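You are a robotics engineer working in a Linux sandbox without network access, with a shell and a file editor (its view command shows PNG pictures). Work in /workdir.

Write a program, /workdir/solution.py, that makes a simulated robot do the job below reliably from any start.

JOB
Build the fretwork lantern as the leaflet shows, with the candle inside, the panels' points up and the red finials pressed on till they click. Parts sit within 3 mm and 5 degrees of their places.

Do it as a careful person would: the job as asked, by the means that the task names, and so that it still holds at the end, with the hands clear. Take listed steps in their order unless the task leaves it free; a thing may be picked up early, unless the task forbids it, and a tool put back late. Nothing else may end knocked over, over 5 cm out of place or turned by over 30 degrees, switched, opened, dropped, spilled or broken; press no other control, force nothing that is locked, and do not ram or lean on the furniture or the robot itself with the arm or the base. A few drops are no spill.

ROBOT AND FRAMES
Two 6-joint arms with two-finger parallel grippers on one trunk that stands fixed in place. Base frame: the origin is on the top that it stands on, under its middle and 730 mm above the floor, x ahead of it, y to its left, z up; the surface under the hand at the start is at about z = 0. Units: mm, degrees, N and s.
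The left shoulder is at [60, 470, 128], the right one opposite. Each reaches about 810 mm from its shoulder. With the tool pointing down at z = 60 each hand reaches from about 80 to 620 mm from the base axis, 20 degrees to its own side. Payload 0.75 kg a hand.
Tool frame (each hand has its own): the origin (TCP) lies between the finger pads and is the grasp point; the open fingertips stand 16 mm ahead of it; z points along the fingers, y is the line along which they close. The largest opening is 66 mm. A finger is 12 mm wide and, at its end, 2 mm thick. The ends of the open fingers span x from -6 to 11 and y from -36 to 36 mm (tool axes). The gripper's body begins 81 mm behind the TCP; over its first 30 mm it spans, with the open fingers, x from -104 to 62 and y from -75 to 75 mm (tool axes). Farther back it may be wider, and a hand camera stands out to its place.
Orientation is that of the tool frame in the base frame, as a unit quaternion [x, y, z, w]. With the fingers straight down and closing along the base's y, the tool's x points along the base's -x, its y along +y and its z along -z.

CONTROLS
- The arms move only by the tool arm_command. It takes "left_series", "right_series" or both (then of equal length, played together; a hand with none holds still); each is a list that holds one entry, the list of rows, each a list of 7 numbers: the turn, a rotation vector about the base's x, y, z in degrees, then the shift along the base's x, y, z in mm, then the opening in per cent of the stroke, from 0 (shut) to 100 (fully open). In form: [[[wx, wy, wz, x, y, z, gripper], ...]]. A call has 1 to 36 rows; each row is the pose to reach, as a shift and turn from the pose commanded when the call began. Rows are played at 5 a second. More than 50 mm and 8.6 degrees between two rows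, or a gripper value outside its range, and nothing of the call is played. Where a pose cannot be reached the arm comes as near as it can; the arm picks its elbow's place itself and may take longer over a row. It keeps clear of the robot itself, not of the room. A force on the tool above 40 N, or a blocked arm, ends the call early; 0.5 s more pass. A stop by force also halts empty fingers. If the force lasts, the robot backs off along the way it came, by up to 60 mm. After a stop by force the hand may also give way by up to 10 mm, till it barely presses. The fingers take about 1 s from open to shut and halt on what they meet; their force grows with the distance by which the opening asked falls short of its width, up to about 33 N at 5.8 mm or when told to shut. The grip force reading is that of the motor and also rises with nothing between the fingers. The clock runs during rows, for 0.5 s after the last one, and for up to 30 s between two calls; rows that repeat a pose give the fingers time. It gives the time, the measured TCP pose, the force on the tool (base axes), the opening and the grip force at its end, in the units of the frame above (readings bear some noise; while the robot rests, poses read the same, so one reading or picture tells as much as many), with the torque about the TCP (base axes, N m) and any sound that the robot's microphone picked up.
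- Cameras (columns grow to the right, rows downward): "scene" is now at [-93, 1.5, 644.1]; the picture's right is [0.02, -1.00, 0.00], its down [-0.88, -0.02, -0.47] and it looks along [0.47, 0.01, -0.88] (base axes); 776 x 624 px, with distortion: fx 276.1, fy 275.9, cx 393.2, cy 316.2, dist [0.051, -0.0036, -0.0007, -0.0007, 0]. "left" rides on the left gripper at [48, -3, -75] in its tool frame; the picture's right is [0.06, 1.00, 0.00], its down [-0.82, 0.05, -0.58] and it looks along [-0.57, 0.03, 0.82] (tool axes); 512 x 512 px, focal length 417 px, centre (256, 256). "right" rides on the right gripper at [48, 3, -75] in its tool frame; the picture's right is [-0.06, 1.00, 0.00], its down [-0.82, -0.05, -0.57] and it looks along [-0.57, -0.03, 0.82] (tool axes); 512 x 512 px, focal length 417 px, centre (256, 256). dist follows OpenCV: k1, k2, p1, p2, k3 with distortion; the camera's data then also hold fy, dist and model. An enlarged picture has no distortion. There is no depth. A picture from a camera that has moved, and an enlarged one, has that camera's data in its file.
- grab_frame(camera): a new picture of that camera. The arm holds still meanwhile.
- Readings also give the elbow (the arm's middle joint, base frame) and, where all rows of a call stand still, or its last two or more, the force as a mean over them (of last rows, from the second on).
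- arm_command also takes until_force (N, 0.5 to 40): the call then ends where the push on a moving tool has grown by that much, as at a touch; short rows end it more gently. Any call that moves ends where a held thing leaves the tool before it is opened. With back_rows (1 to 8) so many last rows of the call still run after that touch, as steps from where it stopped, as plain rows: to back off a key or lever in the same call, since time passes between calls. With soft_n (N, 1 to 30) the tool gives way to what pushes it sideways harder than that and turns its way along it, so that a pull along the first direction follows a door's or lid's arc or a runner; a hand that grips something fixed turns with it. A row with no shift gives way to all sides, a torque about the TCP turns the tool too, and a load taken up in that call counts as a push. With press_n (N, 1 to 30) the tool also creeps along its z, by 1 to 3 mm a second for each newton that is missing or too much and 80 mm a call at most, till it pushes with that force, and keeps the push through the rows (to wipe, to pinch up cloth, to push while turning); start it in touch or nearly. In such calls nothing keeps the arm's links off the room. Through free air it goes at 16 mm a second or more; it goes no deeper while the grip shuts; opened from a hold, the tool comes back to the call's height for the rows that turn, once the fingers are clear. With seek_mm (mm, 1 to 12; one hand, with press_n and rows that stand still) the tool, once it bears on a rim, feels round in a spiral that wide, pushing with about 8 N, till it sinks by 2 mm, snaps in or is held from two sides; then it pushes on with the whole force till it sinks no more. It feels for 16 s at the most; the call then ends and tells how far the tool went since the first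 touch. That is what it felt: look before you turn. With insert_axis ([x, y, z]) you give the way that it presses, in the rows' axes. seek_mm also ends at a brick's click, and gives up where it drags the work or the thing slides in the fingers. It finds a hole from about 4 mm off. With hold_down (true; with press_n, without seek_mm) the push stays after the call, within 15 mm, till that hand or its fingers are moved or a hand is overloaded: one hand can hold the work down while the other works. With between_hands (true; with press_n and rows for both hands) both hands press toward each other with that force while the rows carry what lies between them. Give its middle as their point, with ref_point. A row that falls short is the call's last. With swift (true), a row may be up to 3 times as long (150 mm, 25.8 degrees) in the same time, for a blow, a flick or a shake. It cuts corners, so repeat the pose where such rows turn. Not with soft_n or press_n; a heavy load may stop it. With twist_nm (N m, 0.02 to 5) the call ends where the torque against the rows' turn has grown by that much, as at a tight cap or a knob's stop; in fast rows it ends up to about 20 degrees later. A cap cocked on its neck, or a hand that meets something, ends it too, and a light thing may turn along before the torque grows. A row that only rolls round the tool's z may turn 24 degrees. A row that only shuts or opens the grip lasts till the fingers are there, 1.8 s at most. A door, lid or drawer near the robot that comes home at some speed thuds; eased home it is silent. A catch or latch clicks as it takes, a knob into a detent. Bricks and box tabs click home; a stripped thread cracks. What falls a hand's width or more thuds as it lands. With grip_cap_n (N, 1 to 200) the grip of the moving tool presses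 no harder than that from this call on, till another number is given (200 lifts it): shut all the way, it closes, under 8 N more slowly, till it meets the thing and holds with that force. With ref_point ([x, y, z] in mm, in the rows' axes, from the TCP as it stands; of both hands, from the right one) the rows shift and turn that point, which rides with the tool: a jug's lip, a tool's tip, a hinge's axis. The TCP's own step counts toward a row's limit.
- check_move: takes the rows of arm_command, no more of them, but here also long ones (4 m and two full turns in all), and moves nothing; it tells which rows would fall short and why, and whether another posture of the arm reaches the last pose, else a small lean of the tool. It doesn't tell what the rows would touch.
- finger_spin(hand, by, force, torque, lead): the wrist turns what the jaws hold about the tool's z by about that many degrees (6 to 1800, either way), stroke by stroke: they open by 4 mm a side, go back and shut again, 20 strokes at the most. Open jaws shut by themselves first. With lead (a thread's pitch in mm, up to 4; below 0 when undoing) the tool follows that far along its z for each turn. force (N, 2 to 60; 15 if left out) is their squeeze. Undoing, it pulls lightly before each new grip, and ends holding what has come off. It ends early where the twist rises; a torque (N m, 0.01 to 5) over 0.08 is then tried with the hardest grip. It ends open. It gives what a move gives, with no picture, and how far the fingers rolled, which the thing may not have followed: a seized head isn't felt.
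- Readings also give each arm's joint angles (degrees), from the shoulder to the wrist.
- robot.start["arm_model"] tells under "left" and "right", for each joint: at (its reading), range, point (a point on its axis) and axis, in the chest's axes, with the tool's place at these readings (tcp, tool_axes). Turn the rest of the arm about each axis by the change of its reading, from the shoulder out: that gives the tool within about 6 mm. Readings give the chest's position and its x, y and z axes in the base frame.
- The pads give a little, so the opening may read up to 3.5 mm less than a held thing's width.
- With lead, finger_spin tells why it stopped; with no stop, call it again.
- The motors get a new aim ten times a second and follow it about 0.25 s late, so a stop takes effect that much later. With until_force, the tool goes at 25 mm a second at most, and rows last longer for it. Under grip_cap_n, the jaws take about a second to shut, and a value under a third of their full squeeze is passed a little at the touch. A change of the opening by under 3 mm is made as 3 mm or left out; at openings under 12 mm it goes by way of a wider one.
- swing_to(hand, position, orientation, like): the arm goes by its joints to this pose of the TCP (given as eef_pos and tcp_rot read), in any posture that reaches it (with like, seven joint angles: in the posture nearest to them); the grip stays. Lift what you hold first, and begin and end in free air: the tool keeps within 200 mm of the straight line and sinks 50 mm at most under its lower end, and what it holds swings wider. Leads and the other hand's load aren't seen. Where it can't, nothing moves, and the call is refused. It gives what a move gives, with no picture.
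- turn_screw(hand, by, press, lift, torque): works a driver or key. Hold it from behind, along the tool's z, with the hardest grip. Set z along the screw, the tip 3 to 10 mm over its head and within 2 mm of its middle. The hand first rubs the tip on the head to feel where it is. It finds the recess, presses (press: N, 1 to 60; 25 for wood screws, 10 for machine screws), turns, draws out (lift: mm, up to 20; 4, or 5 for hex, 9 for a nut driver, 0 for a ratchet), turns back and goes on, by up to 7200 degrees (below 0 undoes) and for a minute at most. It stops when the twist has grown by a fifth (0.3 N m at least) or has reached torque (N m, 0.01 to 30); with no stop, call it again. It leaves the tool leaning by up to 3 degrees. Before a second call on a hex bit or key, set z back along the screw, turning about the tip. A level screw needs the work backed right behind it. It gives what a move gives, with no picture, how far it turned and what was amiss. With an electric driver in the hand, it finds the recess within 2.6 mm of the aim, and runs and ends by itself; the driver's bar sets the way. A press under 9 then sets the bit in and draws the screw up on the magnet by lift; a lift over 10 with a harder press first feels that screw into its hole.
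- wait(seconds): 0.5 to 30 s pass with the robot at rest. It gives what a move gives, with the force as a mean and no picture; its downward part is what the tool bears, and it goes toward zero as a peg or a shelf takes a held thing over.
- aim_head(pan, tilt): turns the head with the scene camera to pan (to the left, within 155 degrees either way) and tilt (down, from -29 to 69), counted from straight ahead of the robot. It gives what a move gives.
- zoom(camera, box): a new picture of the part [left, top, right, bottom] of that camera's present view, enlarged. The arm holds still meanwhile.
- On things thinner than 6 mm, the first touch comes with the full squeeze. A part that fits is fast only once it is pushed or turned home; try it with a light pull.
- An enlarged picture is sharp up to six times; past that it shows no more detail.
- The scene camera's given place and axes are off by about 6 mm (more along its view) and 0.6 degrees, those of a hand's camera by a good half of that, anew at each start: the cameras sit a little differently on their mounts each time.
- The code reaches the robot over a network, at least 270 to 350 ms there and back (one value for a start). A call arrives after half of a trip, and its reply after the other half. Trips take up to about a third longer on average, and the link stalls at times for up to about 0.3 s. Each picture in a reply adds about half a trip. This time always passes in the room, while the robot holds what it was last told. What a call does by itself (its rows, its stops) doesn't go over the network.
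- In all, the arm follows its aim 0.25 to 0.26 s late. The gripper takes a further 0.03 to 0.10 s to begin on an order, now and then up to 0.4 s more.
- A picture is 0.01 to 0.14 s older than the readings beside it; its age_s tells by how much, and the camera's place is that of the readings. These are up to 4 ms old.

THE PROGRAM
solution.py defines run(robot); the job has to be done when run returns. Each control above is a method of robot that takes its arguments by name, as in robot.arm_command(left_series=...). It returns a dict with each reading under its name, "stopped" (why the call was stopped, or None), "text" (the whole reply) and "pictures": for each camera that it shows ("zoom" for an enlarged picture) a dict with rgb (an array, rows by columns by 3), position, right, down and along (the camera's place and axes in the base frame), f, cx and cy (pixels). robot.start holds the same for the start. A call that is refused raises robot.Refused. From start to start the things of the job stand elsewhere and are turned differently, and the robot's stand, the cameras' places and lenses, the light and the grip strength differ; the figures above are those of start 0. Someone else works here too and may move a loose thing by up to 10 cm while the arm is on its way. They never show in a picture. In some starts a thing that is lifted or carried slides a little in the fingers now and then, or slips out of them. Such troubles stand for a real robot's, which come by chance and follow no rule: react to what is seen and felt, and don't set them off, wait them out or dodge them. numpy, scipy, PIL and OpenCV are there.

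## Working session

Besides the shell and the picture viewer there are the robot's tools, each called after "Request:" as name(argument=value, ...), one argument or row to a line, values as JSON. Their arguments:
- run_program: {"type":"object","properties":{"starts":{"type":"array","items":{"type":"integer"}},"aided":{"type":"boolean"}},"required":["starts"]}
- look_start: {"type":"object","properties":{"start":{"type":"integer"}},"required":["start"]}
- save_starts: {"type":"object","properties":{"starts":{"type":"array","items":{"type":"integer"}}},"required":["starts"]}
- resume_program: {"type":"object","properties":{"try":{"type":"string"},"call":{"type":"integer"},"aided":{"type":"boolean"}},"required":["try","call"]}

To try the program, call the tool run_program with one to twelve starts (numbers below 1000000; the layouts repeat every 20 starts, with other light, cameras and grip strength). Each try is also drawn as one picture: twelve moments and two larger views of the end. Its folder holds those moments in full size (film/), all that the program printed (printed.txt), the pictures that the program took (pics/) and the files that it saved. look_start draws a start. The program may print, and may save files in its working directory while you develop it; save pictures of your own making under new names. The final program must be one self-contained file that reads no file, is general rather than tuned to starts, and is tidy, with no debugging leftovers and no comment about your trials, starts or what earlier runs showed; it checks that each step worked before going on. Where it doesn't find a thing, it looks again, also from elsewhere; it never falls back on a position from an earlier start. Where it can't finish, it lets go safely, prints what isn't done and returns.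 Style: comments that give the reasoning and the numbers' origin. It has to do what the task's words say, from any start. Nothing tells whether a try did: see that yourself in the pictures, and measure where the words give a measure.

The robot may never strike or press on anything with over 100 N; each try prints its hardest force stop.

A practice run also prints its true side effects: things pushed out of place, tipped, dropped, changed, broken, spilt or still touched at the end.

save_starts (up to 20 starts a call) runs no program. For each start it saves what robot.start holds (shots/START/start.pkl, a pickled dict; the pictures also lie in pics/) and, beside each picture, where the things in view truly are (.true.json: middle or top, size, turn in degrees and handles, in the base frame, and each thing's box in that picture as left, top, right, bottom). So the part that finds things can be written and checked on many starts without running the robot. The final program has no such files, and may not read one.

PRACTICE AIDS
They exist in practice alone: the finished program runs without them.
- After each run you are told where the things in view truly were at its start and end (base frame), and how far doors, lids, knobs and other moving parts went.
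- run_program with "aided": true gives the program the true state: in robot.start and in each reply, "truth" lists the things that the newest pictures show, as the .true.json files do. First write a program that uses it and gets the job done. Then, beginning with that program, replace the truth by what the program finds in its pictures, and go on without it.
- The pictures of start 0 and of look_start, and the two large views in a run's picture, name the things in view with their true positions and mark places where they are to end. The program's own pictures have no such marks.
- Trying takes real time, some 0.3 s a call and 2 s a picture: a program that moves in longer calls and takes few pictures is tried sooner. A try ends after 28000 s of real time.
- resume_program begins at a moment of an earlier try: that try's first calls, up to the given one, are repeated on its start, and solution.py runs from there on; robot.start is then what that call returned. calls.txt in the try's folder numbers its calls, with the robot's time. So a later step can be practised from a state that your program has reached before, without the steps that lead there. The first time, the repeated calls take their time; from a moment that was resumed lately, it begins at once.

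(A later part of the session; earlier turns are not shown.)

```bash
cd /workdir; ls; ls dev; wc -l src/*; diff -r src dev/src_ctx15b | head -300
```

```text
dev
pics
runs
shots
solution.py
src
start0
__pycache__
build.py
cal0.pkl
common.py
cp.py
crop.py
ed.py
entries.py
final_ctx11a.py
hands.pkl
held.pkl
kin.py
layouts.py
lg
lib0.py
lint.py
load.py
mock.py
mockall
mont.py
own.pkl
plot.py
posts.pkl
resume.txt
src_ctx10
src_ctx11a
src_ctx12
src_ctx13
src_ctx14a
src_ctx15a
src_ctx15b
src_ctx8
src_ctx9
stats.py
sum.py
t_body.py
t_det.py
t_fine.py
t_foot.py
t_hand.py
t_head.py
t_inj.py
t_jam.py
t_measure.py
t_one.py
t_ov.py
t_plan.py
t_post.py
t_reach.py
t_refind.py
t_rest.py
t_run.py
t_self.py
t_tiles.py
t_tumble.py
t_waist.py
   126 src/a_geom.py
   149 src/b_shape.py
   210 src/c_parts.py
   186 src/d_fit.py
   289 src/e_arm.py
    89 src/f_calib.py
   176 src/g_survey.py
   248 src/h_plan.py
   411 src/i_cell.py
   704 src/j_job.py
  2588 total
diff -r src/c_parts.py dev/src_ctx15b/c_parts.py
171c171
<             holds=reaching((0, (64 + RECESS_RADIUS) / 2, FOOT_TOP - 4.0), (0, 180), LEANS[:9] + (15, -15, 25, -25)),
---
>             holds=reaching((0, (64 + RECESS_RADIUS) / 2, FOOT_TOP - 4.0), (0, 180), LEANS[:7] + (15, -15)),
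diff -r src/h_plan.py dev/src_ctx15b/h_plan.py
96,98c96,98
<     def postures(self, a, b, margin, low):
<         """Random postures round the way from a to b. In low ones the hand leans as it does at either end, or in a
<         narrow pass by up to 20 degrees more; and it keeps off the mast, beside which the robot would not let it rise."""
---
>     def postures(self, a, b, low):
>         """Random postures round the way from a to b. In low ones the hand leans as it does at either end,
>         and keeps off the mast, beside which the robot would not let it rise."""
101,105c101,103
<             count, most = (3000, 20) if margin < 14 else (700, 0)
<             draws = RANDOM.uniform((0, -60, -10, -120, -120, 0), (1, 60, most, 120, 120, 35), (count, 6))
<             poses = np.array([frame((A + t * (B - A))[:3, 3] + shift,
<                                     rot_y(max(lean, 0)) @ rot_z(yaw) @ (A if t < 0.5 else B)[:3, :3])
<                               for t, yaw, lean, *shift in draws])
---
>             draws = RANDOM.uniform((0, -60, -110, -110, 0), (1, 60, 110, 110, 35), (600, 5))
>             poses = np.array([frame((A + t * (B - A))[:3, 3] + shift, rot_z(yaw) @ (A if t < 0.5 else B)[:3, :3])
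>                               for t, yaw, *shift in draws])
117c115
<         nodes = np.array([a, b] + [q for q in self.postures(a, b, margin, low) if self.at(q, margin + 5) >= margin + 5])
---
>         nodes = np.array([a, b] + [q for q in self.postures(a, b, low) if self.at(q, margin + 5) >= margin + 5])
120c118
<         for _ in range(1000 if low else 250):
---
>         for _ in range(250):
141c139
<             ways[:0] = [(24.0, 1.0, True), (14.0, 1.0, True), (10.0, 1.0, True)]
---
>             ways[:0] = [(24.0, 1.0, True), (14.0, 1.0, True)]
176,181d173
< 
< 
< def fingertip(lean):
<     """The pose of a tool with shut fingers whose lowest point is at the origin, and that point in the tool frame."""
<     R, point = pointing(0, lean), TIP + (5.5 * np.sign(lean), 0, 0)
<     return frame(-R @ point, R), point
diff -r src/j_job.py dev/src_ctx15b/j_job.py
148,206d147
<     def shoves(self, thing):
<         """Free shifts of a thing over the table after which it could be picked up, the most promising first."""
<         kind, solids = thing.kind, self.solids(but=[thing])
<         cloud, holds = apply(thing.pose, kind.cloud), kind.holds + (steep_holds(kind) if thing.tumbled else [])
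<         least, options = min(self.gaps(cloud, solids).min(), 4.0) - 2.0, []
<         for way in (rot_z(a)[:, 0] for a in ALL_ROUND):
<             for far in range(10, 140, 10):
<                 if self.gaps(cloud + far * way, solids).min() < least:
<                     break
<                 there = Thing(kind, shifted(thing.pose, far * way), thing.rest)
<                 plan = far % 30 == 10 and far > 10 and make_plan(self.ready, solids, there, 12, [there.pose], 12, holds)
<                 options += [(plan.cost + far / 30, far * way)] if plan else []
<         return [shift for _, shift in sorted(options, key=lambda option: option[0])]
< 
<     def stroke(self, thing, shift):
<         """An arm, a pose and a move with which the shut fingers shift a thing: from behind, or the foot by its recess.
<         None if there is no room for that."""
<         way, middle = unit(shift), apply(thing.pose, thing.kind.core).mean(axis=0)
<         if thing is self.foot:
<             start, idle = apply(thing.pose, (FOOT_TOP - RECESS_DEPTH) * UP), RECESS_RADIUS - 10
<         else:
<             behind = ((middle - apply(thing.pose, thing.kind.cloud)) @ way).max() + 18
<             start, idle = (middle - behind * way) * (1, 1, 0) + 5 * UP, 12
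<         move, ways = shift + idle * way, []
<         for arm, lean in itertools.product(self.ready, LEANS):
<             poses = np.array([frame(start, rot_z(yaw)) @ fingertip(lean)[0] for yaw in ALL_ROUND])
<             prices = strain(arm, poses, 12) + strain(arm, shifted(poses, move), 12) + (lean / 22) ** 2
<             ways += [(price, arm, T) for price, T in zip(prices, poses) if np.isfinite(price)]
<         rooms = {arm: [Room(arm, self.solids(but), 0.0) for but in ([], [thing])] for arm in self.ready}
<         for _, arm, T in sorted(ways, key=lambda way: way[0]):
<             before, after = rooms[arm]
<             if (before.along(shifted(T, 5 * UP), 25 * UP, 1.0) > 0 and after.along(T, move, 1.0) > 0
<                     and after.along(shifted(T, move), 30 * UP, 1.0) > 0):
<                 return arm, T, move
<         return None
< 
<     def shove(self, thing):
<         """Shifts a thing that no grasp can get at, in steps, so that the arm won't press on if it catches."""
<         for shift in self.shoves(thing)[:12]:
<             stroke = self.stroke(thing, shift)
<             if stroke:
<                 break
<         else:
<             raise Trouble(f"neither arm can bring the {thing.kind.name} to its place")
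<         arm, T, move = stroke
<         log(thing.kind.name, 'SHOVE', arm.name, 'lean', round(180 - tilt_of(T)), brief(thing.pose), shift)  # dev
<         self.use(arm)
<         self.go(arm, arm.joints_for(shifted(T, 30 * UP)), opening=0.0)
<         arm.slide(shifted(T, 8 * UP), pace=4)
<         for share in np.linspace(0, 1, 2 + int(norm(move) / 20)):
<             goal = shifted(T, share * move - 2 * UP)
<             arm.slide(goal, pace=3, free=False)
<             log('   shoving', difference(arm.tool, goal), arm.reply[arm.name + '_wrist_force'])  # dev
<             if norm(difference(arm.tool, goal)[:3]) > 9:
<                 break
<         arm.slide(shifted(arm.tool, 30 * UP), pace=4, free=False)
<         thing.pose, thing.sure, thing.tried = shifted(thing.pose, share * shift), False, []
<         self.examine(thing)
< 
224,225c165
<                 self.shove(things[0])
<                 continue
---
>                 raise Trouble(f"neither arm can bring the {things[0].kind.name} to its place")
480,481c420,421
<             touch, point = fingertip(lean)
<             touch = shifted(touch, FINIAL_HEIGHT * UP)
---
>             R, point = pointing(0, lean), TIP + (5.5 * np.sign(lean), 0, 0)         # the end's lowest point
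>             touch = frame(FINIAL_HEIGHT * UP - R @ point, R)
```

```bash
cd /workdir; sed -n 1,400p src/j_job.py
```

```text
# ----------------------------------------------------------------------------
# The job.
# ----------------------------------------------------------------------------
class Job(Table):
    GUIDES = {CANDLE: CUP, PANEL: POST, ROOF: POST, FINIAL: ROOF, COWL: ROOF}       # what each kind goes into
    RELAY = 4.0         # the price of setting a part down and taking it anew
    ELBOW_ROOM = 135.0  # loose parts nearer to the lantern's axis can't be taken once it stands
    RAKE = 150.0        # the length of a stroke that draws a part into reach
    SPARE = np.array([3.5, 2, 14, 4, 4, 6])     # degrees at each joint's end that leave some 10 mm of reach

    def __init__(self, robot):
        super().__init__(robot)
        self.site, self.placed = None, False

    # -- where to build --
    @staticmethod
    def rise(kind):
        """How far above its seat a part is clear of the lantern."""
        return kind.entry + (PIN if kind is PANEL else 0) + 10

    def lift(self, thing):
        if self.built() and apart(thing.pose, self.foot.pose) < FOOT.radius and thing.pose[2, 3] > 12:
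            return self.rise(thing.kind)
        return 28 if thing.rest.rack else 12

    @staticmethod
    def gaps(points, solids):
        """The room round each of these points."""
        flat = points.reshape(-1, 3)
        return np.min([solid.distance(apply(inv(T), flat)) for solid, T in solids], axis=0).reshape(points.shape[:-1])

    def best_site(self, sites, price, margin):
        """Adds to each site's price that of bringing every part to its seat there. Returns the least, and its site."""
        for kind in (PANEL, POST, ROOF, FINIAL, COWL, CUP):
            sources = [handling(self.arms, kind, [thing.pose], self.lift(thing))[0] for thing in self.loose(kind)]
            for seat in kind.seats if sources else []:
                there = handling(self.arms, kind, sites @ seat, self.rise(kind), margin)
                relayed = there.min(axis=1) + (self.RELAY / 2 if kind.standing else np.inf)
                direct = [(there + here - here.min()).min(axis=1) if np.isfinite(here.min()) else relayed
                          for here in sources]
                price = price + np.minimum(direct, relayed).mean(axis=0) * (1.0 if kind.standing is None else 0.5)
            sites, price = (k[np.argsort(price)[:300]] for k in (sites, price))
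        return price[0], sites[0]

    def choose_site(self, fixed=()):
        """The place for the foot at which the arms can best bring every part to its seat. Small parts can be put
        aside, unless they are fixed. A new place should have reach to spare: the foot lands a few millimetres off."""
        sites = np.array([self.foot.pose] + [frame([x, y, 0], rot_z(a)) for x in range(130, 350, 10)
                                             for y in range(-150, 200, 10) for a in range(0, 90, 10)])
        small = [thing for thing in self.loose() if thing.kind.round and thing not in fixed]
        rim = np.array([(x, y, 10, 1) for x, y in itertools.product(range(-64, 65, 16), repeat=2)
                        if max(abs(x), abs(y)) == 64 or x == y == 0])
        room = self.gaps((rim @ sites.transpose(0, 2, 1))[..., :3], self.solids(but=small + [self.foot])).min(axis=1)
        room[0] = 30.0
        sites, price = sites[room > 6], np.maximum(25 - room[room > 6], 0) / 10
        for thing in small:
            price += self.RELAY / 2 * np.array([self.in_the_way(thing, site) for site in sites])
        # The head should see every panel's face, not its edge.
        sight = np.degrees(np.arctan2(*(sites[:, :2, 3] - self.head.eye[:2]).T[::-1]))
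        price += np.maximum(25 - np.abs(wrap([yaw_of(site) for site in sites] - sight, 90)), 0) / 10
        options = [self.best_site(sites[:1], price[:1], 3.0), self.best_site(sites, price + self.RELAY / 2, self.SPARE),
                   self.best_site(sites, price + 3 * self.RELAY, 2.0)]
        self.site = min(options, key=lambda option: option[0])[1]
        log('site', brief(self.site), [round(float(o[0]), 1) for o in options], 'foot', brief(self.foot.pose))  # dev

    @staticmethod
    def beside(thing, site):
        """The gap between a thing and the foot at a site."""
        return np.abs(apply(inv(site), thing.pose[:3, 3])[:2]).max() - 64 - thing.kind.radius

    def in_the_way(self, thing, site):
        if thing.kind in (CUP, CANDLE):         # these are taken while the foot is still bare
            return self.beside(thing, site) < 14
        return apart(thing.pose, site) < self.ELBOW_ROOM + thing.kind.radius

    # -- bringing parts --
    def plan(self, thing, goals, rise, holds=None, tight=False):
        return make_plan(self.ready, self.solids(but=[thing]), thing, self.lift(thing), goals, rise, holds, tight)

    def free_spots(self, thing):
        """Poses in which a thing can stand out of the lantern's way, each with a price for being cramped or far."""
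        kind, site = thing.kind, self.foot.pose if self.built() else self.site
        spots = np.array([frame([x, y, 0], rot_z(a)) for x in range(110, 440, 20) for y in range(-340, 341, 20)
                          for a in ([0] if kind.round else [0, 30, 60])])
        room = self.gaps(spots[:, :3, 3] + 10 * UP, self.solids(but=[thing])) - kind.radius
        far = lengths(spots[:, :3, 3] - site[:3, 3]) > self.ELBOW_ROOM + kind.radius + 10
        free = (room > 15) & (far | (thing is self.foot))
        spots = spots[free]
        return spots, np.maximum(50 - room[free], 0) / 15 + lengths(spots[:, :3, 3] - thing.pose[:3, 3]) / 400

    def onward(self, kind, poses, goals, rise):
        """The price of bringing a part from each of these poses to one of goals."""
        return (handling(self.arms, kind, poses, 12) + handling(self.arms, kind, goals, rise).min(axis=0)).min(axis=1)

    def plan_relay(self, thing, goals, rise):
        """A plan that stands a thing on a free spot from which it can be brought to one of goals,
        at the cost of both moves."""
        kind = thing.kind
        if kind.standing is None:
            return None
        spots, price = self.free_spots(thing)
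        there = handling(self.ready, kind, spots, 12)
        price += (there + handling(self.ready, kind, [thing.pose], self.lift(thing))).min(axis=1)
        price += self.onward(kind, spots, goals, rise)
        best = None
        for k in np.argsort(price)[:5]:
            first = np.isfinite(price[k]) and self.plan(thing, [spots[k]], 12)
            stood = Thing(kind, spots[k], kind.standing)
            second = first and make_plan(self.arms, self.solids(but=[thing]), stood, 12, goals, rise)
            if second:
                first.cost += second.cost + self.RELAY
                best = first if best is None or first.cost < best.cost else best
        return best

    def tipped_poses(self, thing, goals, rise, tilts):
        """For each tilt, a thing's poses in every direction at 15 roomy spots from which it can be brought on."""
        kind, spots = thing.kind, []
        free, price = self.free_spots(thing)
        price += self.onward(kind, free, goals, rise)
        price += np.maximum(90 - self.gaps(free[:, :3, 3] + 10 * UP, self.solids(but=[thing])), 0) / 20
        for k in np.argsort(price):
            if len(spots) < 15 and all(apart(free[k], spot) > 50 for spot in spots):
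                spots.append(free[k])
        return [np.array([spot @ frame(R=rot_z(yaw)) @ T @ frame(R=rot_z(roll)) for spot in spots for yaw in TWELFTHS
                          for roll in (QUARTERS if kind is POST else [0])]) for T in map(kind.tipped, tilts)]

    def plan_righting(self, thing, goals, rise, tight):
        """For a thing that has tumbled: a plan to let go of it so nearly upright that it stands, or else lying so
        that the next grasp can bring it to one of goals or stand it up. One grasp turns it by 100 degrees at most."""
        kind, holds = thing.kind, thing.kind.holds + steep_holds(thing.kind)
        tilts = [*filter(kind.rights_itself, (0, 15, 30, 45)), tilt_of(kind.rests[1].pose)]
        *standing, lying = self.tipped_poses(thing, goals, rise, tilts)
        best = next(filter(None, (self.plan(thing, poses, 12, holds, tight) for poses in standing)), None)
        if best or not self.plan(thing, lying, 12, holds, tight):
            return best
        for pose in lying[np.argsort(self.onward(kind, lying, goals, rise))]:
            first, laid = self.plan(thing, [pose], 12, holds, tight), Thing(kind, pose, thing.rest)
            second = first and (self.plan(laid, goals, rise) or self.plan(laid, standing[-1], 12, holds))
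            if second:
                first.cost += second.cost
                best = first if best is None or first.cost < best.cost else best
                if best.cost < 2 * self.RELAY:
                    break
        return best

    def shoves(self, thing):
        """Free shifts of a thing over the table after which it could be picked up, the most promising first."""
        kind, solids = thing.kind, self.solids(but=[thing])
        cloud, holds = apply(thing.pose, kind.cloud), kind.holds + (steep_holds(kind) if thing.tumbled else [])
        least, options = min(self.gaps(cloud, solids).min(), 4.0) - 2.0, []
        for way in (rot_z(a)[:, 0] for a in ALL_ROUND):
            for far in range(10, 140, 10):
                if self.gaps(cloud + far * way, solids).min() < least:
                    break
                there = Thing(kind, shifted(thing.pose, far * way), thing.rest)
                plan = far % 30 == 10 and far > 10 and make_plan(self.ready, solids, there, 12, [there.pose], 12, holds)
                options += [(plan.cost + far / 30, far * way)] if plan else []
        return [shift for _, shift in sorted(options, key=lambda option: option[0])]

    def stroke(self, thing, shift):
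        """An arm, a pose and a move with which the shut fingers shift a thing: from behind, or the foot by its recess.
        None if there is no room for that."""
        way, middle = unit(shift), apply(thing.pose, thing.kind.core).mean(axis=0)
        if thing is self.foot:
            start, idle = apply(thing.pose, (FOOT_TOP - RECESS_DEPTH) * UP), RECESS_RADIUS - 10
        else:
            behind = ((middle - apply(thing.pose, thing.kind.cloud)) @ way).max() + 18
            start, idle = (middle - behind * way) * (1, 1, 0) + 5 * UP, 12
        move, ways = shift + idle * way, []
        for arm, lean in itertools.product(self.ready, LEANS):
            poses = np.array([frame(start, rot_z(yaw)) @ fingertip(lean)[0] for yaw in ALL_ROUND])
            prices = strain(arm, poses, 12) + strain(arm, shifted(poses, move), 12) + (lean / 22) ** 2
            ways += [(price, arm, T) for price, T in zip(prices, poses) if np.isfinite(price)]
        rooms = {arm: [Room(arm, self.solids(but), 0.0) for but in ([], [thing])] for arm in self.ready}
        for _, arm, T in sorted(ways, key=lambda way: way[0]):
            before, after = rooms[arm]
            if (before.along(shifted(T, 5 * UP), 25 * UP, 1.0) > 0 and after.along(T, move, 1.0) > 0
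                    and after.along(shifted(T, move), 30 * UP, 1.0) > 0):
                return arm, T, move
        return None

    def shove(self, thing):
        """Shifts a thing that no grasp can get at, in steps, so that the arm won't press on if it catches."""
        for shift in self.shoves(thing)[:12]:
            stroke = self.stroke(thing, shift)
            if stroke:
                break
        else:
            raise Trouble(f"neither arm can bring the {thing.kind.name} to its place")
        arm, T, move = stroke
        log(thing.kind.name, 'SHOVE', arm.name, 'lean', round(180 - tilt_of(T)), brief(thing.pose), shift)  # dev
        self.use(arm)
        self.go(arm, arm.joints_for(shifted(T, 30 * UP)), opening=0.0)
        arm.slide(shifted(T, 8 * UP), pace=4)
        for share in np.linspace(0, 1, 2 + int(norm(move) / 20)):
            goal = shifted(T, share * move - 2 * UP)
            arm.slide(goal, pace=3, free=False)
            log('   shoving', difference(arm.tool, goal), arm.reply[arm.name + '_wrist_force'])  # dev
            if norm(difference(arm.tool, goal)[:3]) > 9:
                break
        arm.slide(shifted(arm.tool, 30 * UP), pace=4, free=False)
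        thing.pose, thing.sure, thing.tried = shifted(thing.pose, share * shift), False, []
        self.examine(thing)

    def fetch(self, things, goals, rise, holds=None):
        """Takes one of the things in a grasp that serves for one of goals, by way of a free spot if need be."""
        for thing in things:
            if not thing.sure:
                self.examine(thing)
        for _ in range(7):
            direct = list(filter(None, (self.plan(thing, goals, rise, holds) for thing in things)))
            plans, tumbled = direct.copy(), [thing for thing in things if thing.tumbled]
            if all(plan.cost > 2 * self.RELAY for plan in direct):
                plans += filter(None, (self.plan_relay(thing, goals, rise) for thing in things))
            if not plans:
                plans += filter(None, (self.plan_righting(t, goals, rise, tight=False) for t in tumbled))
            if not plans:
                plans = direct = list(filter(None, (self.plan(t, goals, rise, holds, tight=True) for t in things)))
            if not plans:
                plans = list(filter(None, (self.plan_righting(t, goals, rise, tight=True) for t in tumbled)))
            if not plans:
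                self.shove(things[0])
                continue
            plan = min(plans, key=lambda p: p.cost)
            log(plan.thing.kind.name, 'direct' if plan in direct else 'RELAY', plan.arm.name, round(plan.cost, 1), 'lean', round(180 - tilt_of(plan.grasp)), brief(plan.thing.pose @ plan.turn), brief(plan.goal))  # dev
            if self.take(plan, self.lift(plan.thing)):
                if plan in direct:
                    return plan.arm
                self.set_down(plan.arm, plan.goal)
        raise Trouble(f"the {things[0].kind.name} can't be got hold of")

    def station(self, arm, goals, rise):
        """Of the held part's poses at goals, the best one for the way that it is held now."""
        kind = arm.load.kind
        goal = best_station(Room(arm, self.solids(), kind.opening), kind, goals, inv(arm.hold), rise, tight=True)[1]
        if goal is None:
            raise Trouble(f"the {kind.name} can't be put in its place as it is held")
        return goal

    def is_shut_in(self, thing):
        """Whether the lantern, once it stands, will keep the hands from a part that they must lean over it to take."""
        solids = self.solids(but=[self.foot] + [other for other in self.loose() if other.kind.round])
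        tower = [(box((-72, 72), (-72, 72), (0, EAVES + 45)), self.site)]
        plans = [make_plan(self.arms, solids + more, thing, 12, [thing.pose], 12) for more in ([], tower)]
        return plans[0] and (plans[1] is None or plans[1].cost > plans[0].cost + 2 * self.RELAY)

    def plan_aside(self, thing):
        """A plan that takes a small part out of the lantern's way, if it is in it."""
        kind = thing.kind
        late = kind in (FINIAL, COWL)           # these are taken when the lantern stands
        if not (kind.round and self.in_the_way(thing, self.site) or late and self.is_shut_in(thing)):
            return None
        if not thing.sure:
            self.examine(thing)
        goals, rise = shifted(self.site @ kind.seats, kind.proud * UP), self.rise(kind)
        return self.plan_relay(thing, goals, rise) or thing.tumbled and self.plan_righting(thing, goals, rise, False)

    def clear_site(self):
        for _ in range(12):
            plan = next(filter(None, map(self.plan_aside, self.loose())), None)
            if plan is None:
                return
            log(plan.thing.kind.name, 'ASIDE', plan.arm.name, round(plan.cost, 1), 'lean', round(180 - tilt_of(plan.grasp)), brief(plan.thing.pose @ plan.turn), brief(plan.goal))  # dev
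            if self.take(plan, self.lift(plan.thing)):
                self.set_down(plan.arm, plan.goal)

    def on_site(self, within):
        """Whether the foot is within so many millimetres, and as many degrees, of its site."""
        turn = wrap(yaw_of(self.foot.pose) - yaw_of(self.site), 90)
        return apart(self.foot.pose, self.site) < within and abs(turn) < within and tilt_of(self.foot.pose) < 4

    def blockers(self):
        """The small parts that stand where the foot is to go."""
        return [thing for thing in self.loose() if thing.kind.round and self.beside(thing, self.site) < 5]

    def place_foot(self):
        """Clears the site and brings the foot there; and again if it stands badly once the arms are calibrated
        on it, or if someone moves it while it is bare."""
        self.needed(FOOT)
        if self.built() or self.placed and self.on_site(8):
            return
        if self.busy and (self.busy.load is not self.foot or self.blockers()):
            self.put_back(self.busy)
        for _ in range(3):
            if not self.busy:
                self.clear_site()
            if self.blockers() and not self.on_site(3):
                self.choose_site(fixed=self.blockers())
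                continue
            if self.busy or not self.on_site(3):
                arm = self.busy or self.fetch([self.foot], [self.site], 12)
                self.set_down(arm, self.station(arm, [self.site], 12))
            self.calibrate_all()
            self.hunt_all()
            self.choose_site()
            if self.on_site(3):
                break
        self.site = self.foot.pose
        self.clear_site()
        self.placed = True

    # -- putting parts in --
    def guides(self, kind, place):
        return [g for g in self.built(self.GUIDES.get(kind, FOOT)) if apart(g.place, place) < 70]

    def post_lookout(self, arm, kind, place):
        """Brings the other hand's camera to where it sees the held part from the side. The hand's own camera
        looks along the pads, and can hardly tell how a part has swung between them."""
        other = next((other for other in self.ready if other is not arm), None)
        if other is None or self.lookout:
            return
        mouth = shifted(self.foot.pose @ place, (kind.entry + 2) * UP)
        marks, across = apply(mouth, np.vstack([kind.tips, kind.core])), arm.tool[:3, 1]
        weights = np.r_[np.full(len(kind.tips), 1 / len(kind.tips)), np.full(len(kind.core), 1 / len(kind.core))]
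        screens = self.solids() + arm.solids(arm.readings(shifted(arm.tool, (mouth - arm.carried)[:3, 3])))
        room = self.room(other, also=arm.solids(arm.readings(shifted(arm.tool, -self.rise(kind) * UP))))

        def price(q):
            eye = other.camera_at(q)[:3, 3]
            return (strain(other, other.tool_at(q), 0) / 4 - 2 * abs(unit(mouth[:3, 3] - eye) @ across)
                    + weights @ hidden(eye, marks, screens, 0.0))

        choice = other.viewpoints([mouth[:3, 3] - 0.5 * kind.entry * UP], 280, 440)[:200]
        choice = [q for q in sorted(choice, key=price)[:40] if np.isfinite(price(q)) and room.at(q, 50.0) >= 50.0]
        if choice:
            q = min(choice, key=lambda q: price(q) + weights @ hidden(self.head.eye, marks, other.solids(q), 5.0) / 2)
            log('   lookout', round(price(q), 2), (other.camera_at(q) - mouth)[:3, 3], len(choice))  # dev
            self.go(other, q)
            self.lookout = other

    def watch(self, arm, kind, place):
        """Pictures from the hand, the lookout and the head, which tell how the lantern stands.
        What is left of each camera's error is taken out by fitting the lantern in its picture."""
        parts = [part for part in self.built() if KIT.index(part.kind) < KIT.index(kind) and not part.kind.round]
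        lantern, others = self.lantern(parts), self.solids(but=[self.foot] + parts)
        point = apply(self.foot.pose @ place, 0.5 * kind.entry * UP)
        views = [arm.look(), self.head_shot(point)]
        if self.lookout:
            views.insert(1, self.lookout.look(point))
            views[1].screens += arm.solids()
        if arm.load:
            arm.load.pose = arm.carried
            others += arm.load.solids()
        fit = fit_pose(views[-1:], lantern, self.foot.pose, [1.5, 1.5, 0.03, 0.02, 0.02, 1.0], others, tries=500)
        if fit.support > 0.6 and fit.count > 40:
            self.put(self.foot, upright(shifted(fit.pose, -fit.pose[2, 3] * UP)))
        sigma = [0.7, 0.7, 0.5, 0.1, 0.1, 0.15]
        fits = [fit_pose([view], lantern, self.foot.pose, sigma, others, tries=400) for view in views]
        found = [(view, fit) for view, fit in zip(views, fits) if fit.support > 0.55 and fit.count > 20]
        if not found:
            raise Trouble("the lantern isn't where it was")
        if self.lookout: log('      reg', *['%.2f/%d %s' % (f.support, f.count, difference(f.pose, self.foot.pose)[:3]) for f in fits])  # dev
        for view, fit in found:
            view.correct(self.foot.pose @ inv(fit.pose))
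        views[0].slack = 16 * fits[0].covariance[:3, :3]        # a fit to a few edges is four times worse than it says
        return views

    def mouth(self, views, kind, place):
        """A part's pose as it first touches its place, allowing for how the parts that guide it stand just now;
        and how far these have been pushed apart, each from their middle."""
        T, guides, splay = shifted(place, kind.entry * UP), self.guides(kind, place), 0.0
        if guides:
            points = np.array([[*(g.place if g.kind is POST else T)[:2, 3], T[2, 3]] for g in guides])
            moved = []
            for guide, point in zip(guides, points):
                fit = self.fit(views, guide, [guide.pose], [0.4, 0.4, 0.1, 0.4, 0.4, 0.1 if guide.kind.round else 0.8])
                seat = inv(self.foot.pose) @ fit.pose if fit.support > 0.7 else guide.seat
                moved.append(apply(seat @ inv(guide.place), point) - point)
            levers = points - T[:3, 3]
            turn = np.cross(levers, moved)[:, 2].sum() / ((levers ** 2).sum() + 1.0)
            T = nudged(T, np.r_[np.mean(moved, axis=0)[:2], 0, 0, 0, np.degrees(turn)])
            splay = lengths((moved - np.mean(moved, axis=0))[:, :2]).max()
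            log('      guides', np.array(moved)[:, :2].ravel())  # dev
        return self.foot.pose @ T, splay

    def take_aim(self, arm, place, turn):
        """Looks at the held part and at its place. Returns its pose as it first touches that, the guides' splay,
        how far each of its tips is from there, and where the arm's readings put it, less where it is seen."""
        thing, kind = arm.load, arm.load.kind
        views = self.watch(arm, kind, place)
        self.see_load(arm, views, 0.5)
        mouth, splay = self.mouth(views, kind, place)
        tips = apply(thing.pose, kind.tips)
        offset = (apply(arm.carried, kind.tips) - tips).mean(axis=0)
        return mouth @ turn, splay, tips - apply(mouth @ turn, kind.tips), offset

    def enter(self, arm, place, turn):
        """Gets the held part's tips into their holes. The arm lands within about half a millimetre of its aim, which
        is all the play there is, so it touches down lightly, looks, and tries again with the miss taken out.
        Returns where the arm's readings put the part, less where it is seen."""
        kind = arm.load.kind
        thing = arm.load  # dev
        middle, bias, planned = kind.tips.mean(axis=0), np.zeros(3), arm.hold
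        for attempt in range(10):
            if attempt == (0 if kind is PANEL else 3):
                self.post_lookout(arm, kind, place)
            mouth, _, miss, offset = self.take_aim(arm, place, turn)
            log('   aim', attempt, 'miss', miss.mean(axis=0), 'turn', difference(thing.pose, mouth)[3:], 'reg', offset)  # dev
```

```bash
cd /workdir; sed -n 400,704p src/j_job.py
```

```text
            log('   aim', attempt, 'miss', miss.mean(axis=0), 'turn', difference(thing.pose, mouth)[3:], 'reg', offset)  # dev
            if norm(difference(arm.hold, planned)[3:]) > 8:
                raise Trouble(f"the {kind.name} has swung round in the fingers")
            T = shifted(mouth, offset + bias) @ inv(arm.hold)
            if attempt == 0 and kind is PANEL:          # there are only 2 mm between its ends and the pins
                arm.settle(shifted(T, (PIN + 6) * UP), apply(arm.hold, middle), within=1.0, tries=2)
            arm.slide(shifted(T, 5 * UP), pace=4)
            arm.settle(shifted(T, 5 * UP), apply(arm.hold, middle), within=0.7, tries=2)
            for push in (4.5, 7.5, 10.5):       # the joints may also stick short of their aim, with nothing touched
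                arm.slide(shifted(T, -push * UP), pace=1.5, free=False)
                if arm.tool[2, 3] - T[2, 3] < -2.8 or arm.pressure > 1.5:
                    break
            _, splay, miss, offset = self.take_aim(arm, place, turn)
            mouth = _  # dev
            log('   try', attempt + 1, 'miss', miss.mean(axis=0), round(miss[:, 2].max(), 1), 'turn', difference(thing.pose, mouth)[3:], 'F', arm.reply[arm.name + '_wrist_force'], 'reg', offset)  # dev
            # A panel reaches only 4.4 mm into each groove: where one end pushes its post over, the other slips out.
            if miss[:, 2].max() < -2.0 and norm(miss.mean(axis=0)[:2]) + (splay if kind is PANEL else 0) < 2.7:
                return offset
            bias -= 0.4 * np.clip(miss.mean(axis=0), -1.5, 1.5) * (1, 1, 0)
            arm.slide(shifted(arm.tool, (5 - min(miss[:, 2].min(), 0)) * UP), pace=3, free=False)
        raise Trouble(f"the {kind.name} won't go into its place")

    def lower(self, arm, place, goal):
        """Lowers the part to the goal in stages, each checked, and leans on it with 5 to 10 N if it sticks.
        The soft arm presses with about 0.7 N for each millimetre by which its aim lies beyond."""
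        thing, kind = arm.load, arm.load.kind
        for stage in np.r_[np.arange(arm.carried[2, 3] - goal[2, 3] - 14, 10, -28), 0]:
            near = stage + (4.0 if stage else 2.0 + kind.proud)
            for push in (0.0 if stage else 3.0, 8.0, 14.0):
                arm.slide(shifted(goal, (stage - push) * UP) @ inv(arm.hold), pace=3, free=False)
                log('   lower', round(stage), push, difference(arm.carried, goal), arm.reply[arm.name + '_wrist_force'])  # dev
                if arm.carried[2, 3] - goal[2, 3] < near:
                    break
                self.see_load(arm, self.watch(arm, kind, place), 0.5)       # it may only have slid in the fingers
                log('   looked', difference(thing.pose, self.foot.pose @ place)[:3], round(tilt_of(thing.pose), 1))  # dev
                if apart(thing.pose, self.foot.pose @ place) > 4 or tilt_of(thing.pose) > 5:
                    raise Trouble(f"the {kind.name} has caught on something")
                if thing.pose[2, 3] - place[2, 3] < near:
                    break
            else:
                if stage or thing.pose[2, 3] - place[2, 3] > 0.3 * kind.entry:      # else it will drop home by itself
                    raise Trouble(f"the {kind.name} sticks on its way in")

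    def bring(self, kind, place):
        """Fetches a part, lowers it into its place and lets go of it."""
        goals, rise = [shifted(self.foot.pose @ place, kind.proud * UP)], self.rise(kind) - kind.proud
        misfits = [thing for thing in self.loose(kind) if apart(thing.pose, goals[0]) < 15]
        arm = self.busy or self.fetch(misfits or self.needed(kind), goals, rise)
        thing, goal = arm.load, self.station(arm, goals, rise)
        turn = inv(goals[0]) @ goal
        self.go(arm, arm.joints_for(shifted(goal, rise * UP) @ inv(arm.hold)))
        arm.snapped = False
        offset = self.enter(arm, place, turn)
        self.lower(arm, place, shifted(self.foot.pose @ place @ turn, offset))
        thing.place = thing.seat = place
        thing.done = kind is FINIAL and arm.snapped
        self.leave(arm)
        return thing

    def sits(self, thing):
        """Looks whether a part sits in its place: in the hand's and the head's picture together,
        or else in either alone, since the two may disagree by a millimetre."""
        kind, place = thing.kind, thing.place
        views = self.watch(min(self.arms, key=lambda arm: apart(arm.tool, self.foot.pose)), kind, place)
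        middle, sigma = kind.core.mean(axis=0), [1.0, 1.0, 1.0, 0.7, 0.7, 0.1 if kind.round else 1.0]
        for some, enough in ((views, 0.8), (views[1:], 0.7), (views[:1], 0.7)):
            fit = self.fit(some, thing, [shifted(self.foot.pose @ place, kind.proud * UP)], sigma)
            seat = inv(self.foot.pose) @ fit.pose
            log('   left at', round(fit.support, 2), fit.count, difference(seat, place), len(some))  # dev
            if (fit.support > enough and fit.count > 25 and tilt_of(seat) < 4
                    and norm(apply(seat, middle) - apply(place, middle)) < 3.0 + kind.proud):
                thing.pose, thing.seat = fit.pose, seat
                return not (kind is POST and self.face(thing, views))
        return False

    def press_on(self, finial):
        """Presses a finial on with the end of the shut fingers, since it would slide in their grip.
        It clicks at 10 to 20 N."""
        ways = []
        for arm, lean in itertools.product(self.ready, (0, 10, -10, 20, -20, 30, -30)):
            touch, point = fingertip(lean)
            touch = shifted(touch, FINIAL_HEIGHT * UP)
            room = Room(arm, self.solids(but=[finial]), 0.0)
            price, pose = best_station(room, FINIAL, [upright(finial.pose)], touch, 15)
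            if pose is not None:
                ways.append((price + (lean / 10) ** 2 + apart(arm.tool, pose) / 200, arm, point, pose @ touch))
        if not ways:
            raise Trouble("neither arm can press on the finial")
        _, arm, point, T = min(ways, key=lambda way: way[0])
        self.use(arm)
        self.go(arm, arm.joints_for(shifted(T, 15 * UP)), opening=0.0)
        arm.snapped = False
        arm.slide(shifted(T, 5 * UP), pace=4)
        arm.settle(shifted(T, 5 * UP), point, within=1.0, tries=3)
        arm.slide(T, pace=2, free=False)
        for force in range(9, 37, 3):
            arm.bear(arm.readings(T), point, force)
            log('   press', arm.name, force, apply(arm.tool, point) - apply(T, point), difference(arm.tool, T)[3:], arm.reply[arm.name + '_wrist_force'])  # dev
            if arm.snapped or arm.pressure > 27:      # the robot stops at 40 N
                break
        finial.done = arm.snapped
        arm.bear(arm.readings(T), point, 0)
        arm.draw_back(20)
        if not finial.done:
            raise Trouble("the finial didn't click")

    def install(self, kind, place):
        """Fills a place; tried again, it goes on from where it got to."""
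        self.place_foot()
        thing = next((part for part in self.built(kind) if np.allclose(part.place, place)), None)
        thing = thing or self.bring(kind, place)
        if not thing.done and not self.sits(thing):
            self.use(None)          # the hand may have been in the head's way
            if not self.sits(thing):
                view = self.head_shot(thing.pose[:3, 3])
                thing.pose = self.fit([view], thing, [thing.pose], [2, 2, 5, 3, 3, 2], 2500).pose
                thing.seat = thing.place = None
                raise Trouble(f"the {kind.name} doesn't sit in its place")
        if kind is FINIAL and not thing.done:
            self.press_on(thing)
        thing.done = True

    # -- parts out of reach --
    def strays(self):
        """The small parts that neither hand could take, even with nothing else on the table."""
        stood = {thing: Thing(thing.kind, frame([*thing.pose[:2, 3], 0]), thing.kind.standing)
                 for thing in self.loose() if thing.kind.round}
        return [thing for thing, same in stood.items() if not make_plan(self.arms, STAND, same, 12, [same.pose], 12)]

    def rakes(self, thing):
        """Poses of a post behind a thing, from which a stroke draws it into reach along a free way.
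        The post leans over the thing, which keeps that from tipping."""
        kind = thing.kind
        starts = np.array([frame([*thing.pose[:2, 3], 0], rot_z(a)) for a in ALL_ROUND])
        ways = starts[:, None] @ np.array([frame([x, 0, 0]) for x in np.linspace(-50, self.RAKE - 10, 12)])
        free = self.gaps(ways[..., :3, 3] + 10 * UP, self.solids(but=[thing])).min(axis=1) > kind.radius + 10
        price = np.where(free, handling(self.ready, kind, ways[:, -1], 12).min(axis=1), np.inf)
        return [start @ frame([-kind.radius - 20, 0, 4]) @ POST.tipped(tilt) @ frame(R=rot_z(roll))
                for start in starts[price < price.min() + 1.5] for tilt in (35, 45) for roll in QUARTERS]

    def rake(self, thing):
        """Draws a thing nearer with a post, which is held high up to reach the farther."""
        goals = self.rakes(thing)
        if not goals:
            raise Deadlock(f"the {thing.kind.name} can't be drawn into reach")
        arm = self.busy or self.fetch(self.loose(POST) or self.built(POST), goals, 30, reaching((0, 0, 88.0), QUARTERS))
        goal = self.station(arm, goals, 30)
        way = unit(goal[:3, 2] * (1, 1, 0))
        self.go(arm, arm.joints_for(shifted(goal, 30 * UP) @ inv(arm.hold)))
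        self.see_load(arm, [arm.look()], 0.5)
        if self.room(arm).along(shifted(goal, 30 * UP) @ inv(arm.hold), self.RAKE * way, 0.0) < 0:
            raise Trouble(f"there is no room to draw the {thing.kind.name} nearer")
        for move in (0 * way, self.RAKE * way, (self.RAKE - 10) * way + 30 * UP):
            arm.slide(shifted(goal, move) @ inv(arm.hold), pace=4, free=False)
            v = self.head_shot(apply(arm.carried, (0, 0, 0))); f = self.fit([v], arm.load, [arm.carried], [4, 4, 2, 1, 1, 1]); log('   raking', brief(arm.carried), round(tilt_of(arm.carried), 1), round(f.support, 2), difference(f.pose, arm.carried), arm.q)  # dev

    def rake_in(self):
        """Borrows a post from the lantern, draws a part that is out of reach nearer with it, and puts it back."""
        for thing in self.strays()[:1]:
            self.rake(thing)
        for place in self.unfilled(POST):
            self.install(POST, place)
        self.locate()
        for thing in self.strays():
            raise Trouble(f"the {thing.kind.name} is still out of reach")

    # -- when things go wrong --
    def put_back(self, arm):
        """Stands the held thing on a free spot, or puts it back as and where it was taken from, and lets go."""
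        thing, kind = arm.load, arm.load.kind
        if not thing.rest.rack:
            spots, price = self.free_spots(thing)
            room = Room(arm, self.solids(), kind.opening)
            for goals in (spots[np.argsort(price)[:40]] @ kind.tipped(0), [thing.home]):
                goal = best_station(room, kind, goals, inv(arm.hold), 12, tight=True)[1]
                if goal is not None:
                    return self.set_down(arm, goal)
            return self.lay_down(arm)
        home = self.station(arm, [thing.home], 28)
        self.go(arm, arm.joints_for(shifted(home, 30 * UP) @ inv(arm.hold)))
        for aside in ((0, 0), (0, 0), (1.5, 0), (-1.5, 0), (0, 1), (0, -1), (3, 0), (-3, 0)):
            self.see_load(arm, [arm.look()], 0.5)
            above = shifted(home @ frame([*aside, 0]), 24 * UP) @ inv(arm.hold)
            arm.settle(above, apply(arm.hold, kind.tips.mean(axis=0)), within=0.7, tries=3)
            arm.slide(shifted(above, -27 * UP), pace=3, free=False)
            if arm.carried[2, 3] - home[2, 3] < 6:
                return self.leave(arm)
            arm.slide(above, pace=4, free=False)
        raise Trouble(f"the {kind.name} won't go back into its rack")

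    def draw_out(self, arm):
        """Lifts the held part clear of the lantern, which it may be pushing aside or tipping.
        If the lantern comes up with it, the part is lowered again and left where it is."""
        kind, start = arm.load.kind, arm.tool
        height = max(kind.seats[0][2, 3] + self.rise(kind) - arm.carried[2, 3], 0)
        if arm.joints_for(shifted(start, height * UP), margin=-1.0) is None:
            return
        if height > self.rise(kind) - kind.entry + 15:
            arm.slide(shifted(start, 15 * UP), pace=2, free=False)
            fit = fit_pose([self.head_shot(self.foot.pose[:3, 3] + EAVES / 2 * UP)], self.lantern(self.built()),
                           self.foot.pose, [6, 6, 4, 3, 3, 3], arm.load_solids(), 6000)
            log('   drawn out', round(fit.support, 2), difference(fit.pose, self.foot.pose))  # dev
            if fit.support > 0.65 and (tilt_of(fit.pose) > 3 or fit.pose[2, 3] > 7):
                arm.slide(start, pace=2, free=False)
                self.leave(arm)
                raise Deadlock(f"the {kind.name} is jammed in the lantern")
        arm.slide(shifted(start, height * UP), pace=3, free=False)

    def recover(self):
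        """Takes stock: what the fingers still hold, and where everything else is."""
        for arm in self.arms:
            arm.relax()
            if arm.load and arm.opening < min(0.4 * arm.load.kind.width, 3.0):
                self.forget(arm.load)
                arm.load = arm.hold = None
            if not arm.load and arm.asked == 0:
                arm.grip(min(arm.opening + 14, Arm.STROKE))
                arm.draw_back(BACK_OFF)
            if arm.by_mast:
                arm.draw_back(BACK_OFF)
            if arm.load and self.built() and apart(arm.carried, self.foot.pose) < FOOT.radius:
                self.draw_out(arm)
        self.locate()

    def insist(self, step, *arguments):
        """Tries a step till it works, twelve times at the most. Returns whether it did.
        A part that has failed twice in one grasp is put back, to be taken anew."""
        for attempt in range(12):
            try:
                if attempt:
                    self.recover()
                if self.busy and attempt % 2 == 0:
                    self.put_back(self.busy)
                step(*arguments)
                checkpoint(self, step.__name__ + str(len(self.built())))  # dev
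                return True
            except (Trouble, self.robot.Refused, ValueError) as trouble:    # the last from a fit with nothing to go on
                print(f"Trouble: {trouble}.")
                log('TROUBLE', trouble if isinstance(trouble, Trouble) else __import__('traceback').format_exc())  # dev
                if isinstance(trouble, Deadlock):
                    break
        return False

    # -- the whole of it --
    def find_foot(self):
        self.survey()
        self.needed(FOOT)
        self.calibrate_all()

    def find_kit(self):
        self.survey()
        self.hunt_all()
        self.choose_site()

    def unfilled(self, kind):
        filled = [part.place for part in self.built(kind) if part.done]
        return [place for place in kind.seats if not any(np.allclose(place, other) for other in filled)]

    def fill(self, *kinds):
        return all(self.insist(self.install, kind, place) for kind in kinds for place in self.unfilled(kind))

    def build(self):
        for step in (self.find_foot, self.find_kit, self.place_foot):
            if step.__name__ in self.__dict__.setdefault('steps', []): continue  # dev
            self.steps.append(step.__name__)  # dev
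            if not self.insist(step):
                return
        if self.fill(CUP, CANDLE, POST):
            if self.strays():       # once the panels are in, no post can be borrowed
                self.insist(self.rake_in)
            self.fill(POST, PANEL, ROOF, FINIAL, COWL)

    def lay_down(self, arm):
        """Lowers the held thing as it hangs, at a free spot if there is a way to one, and lets go once it bears."""
        spots, price = self.free_spots(arm.load)
        hanging = frame(R=arm.carried[:3, :3])
        hanging[2, 3] = -apply(hanging, arm.load.kind.cloud)[:, 2].min()
        with contextlib.suppress(Trouble):
            goal = self.station(arm, spots[np.argsort(price)[:60]] @ hanging, 12)
            self.go(arm, arm.joints_for(shifted(goal, 12 * UP) @ inv(arm.hold)))
        start = arm.tool
        for down in np.arange(arm.carried[2, 3] - hanging[2, 3] + 2, 0, -8)[::-1]:
            arm.slide(shifted(start, -down * UP), pace=3, free=False)
            if start[2, 3] - arm.tool[2, 3] < down - 6:
                break
        self.leave(arm)

    def finish(self):
        """Empties the hands, in the gentlest way that works, and takes them clear."""
        left = [f"{kind.name} ({len(self.unfilled(kind))})" for kind in KIT[1:] if self.unfilled(kind)]
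        for step in (lambda: left and self.recover(), lambda: self.busy and self.put_back(self.busy),
                     lambda: self.busy and self.lay_down(self.busy), lambda: self.use(self.busy)):
            try:
                step()
            except Trouble as trouble:
                print(f"Trouble: {trouble}.")
        print("Not yet built in: " + ", ".join(left) if left else "The lantern is built.")


def run(robot):
    job = Job(robot)
    try:
        job.build()
    finally:
        job.finish()
```

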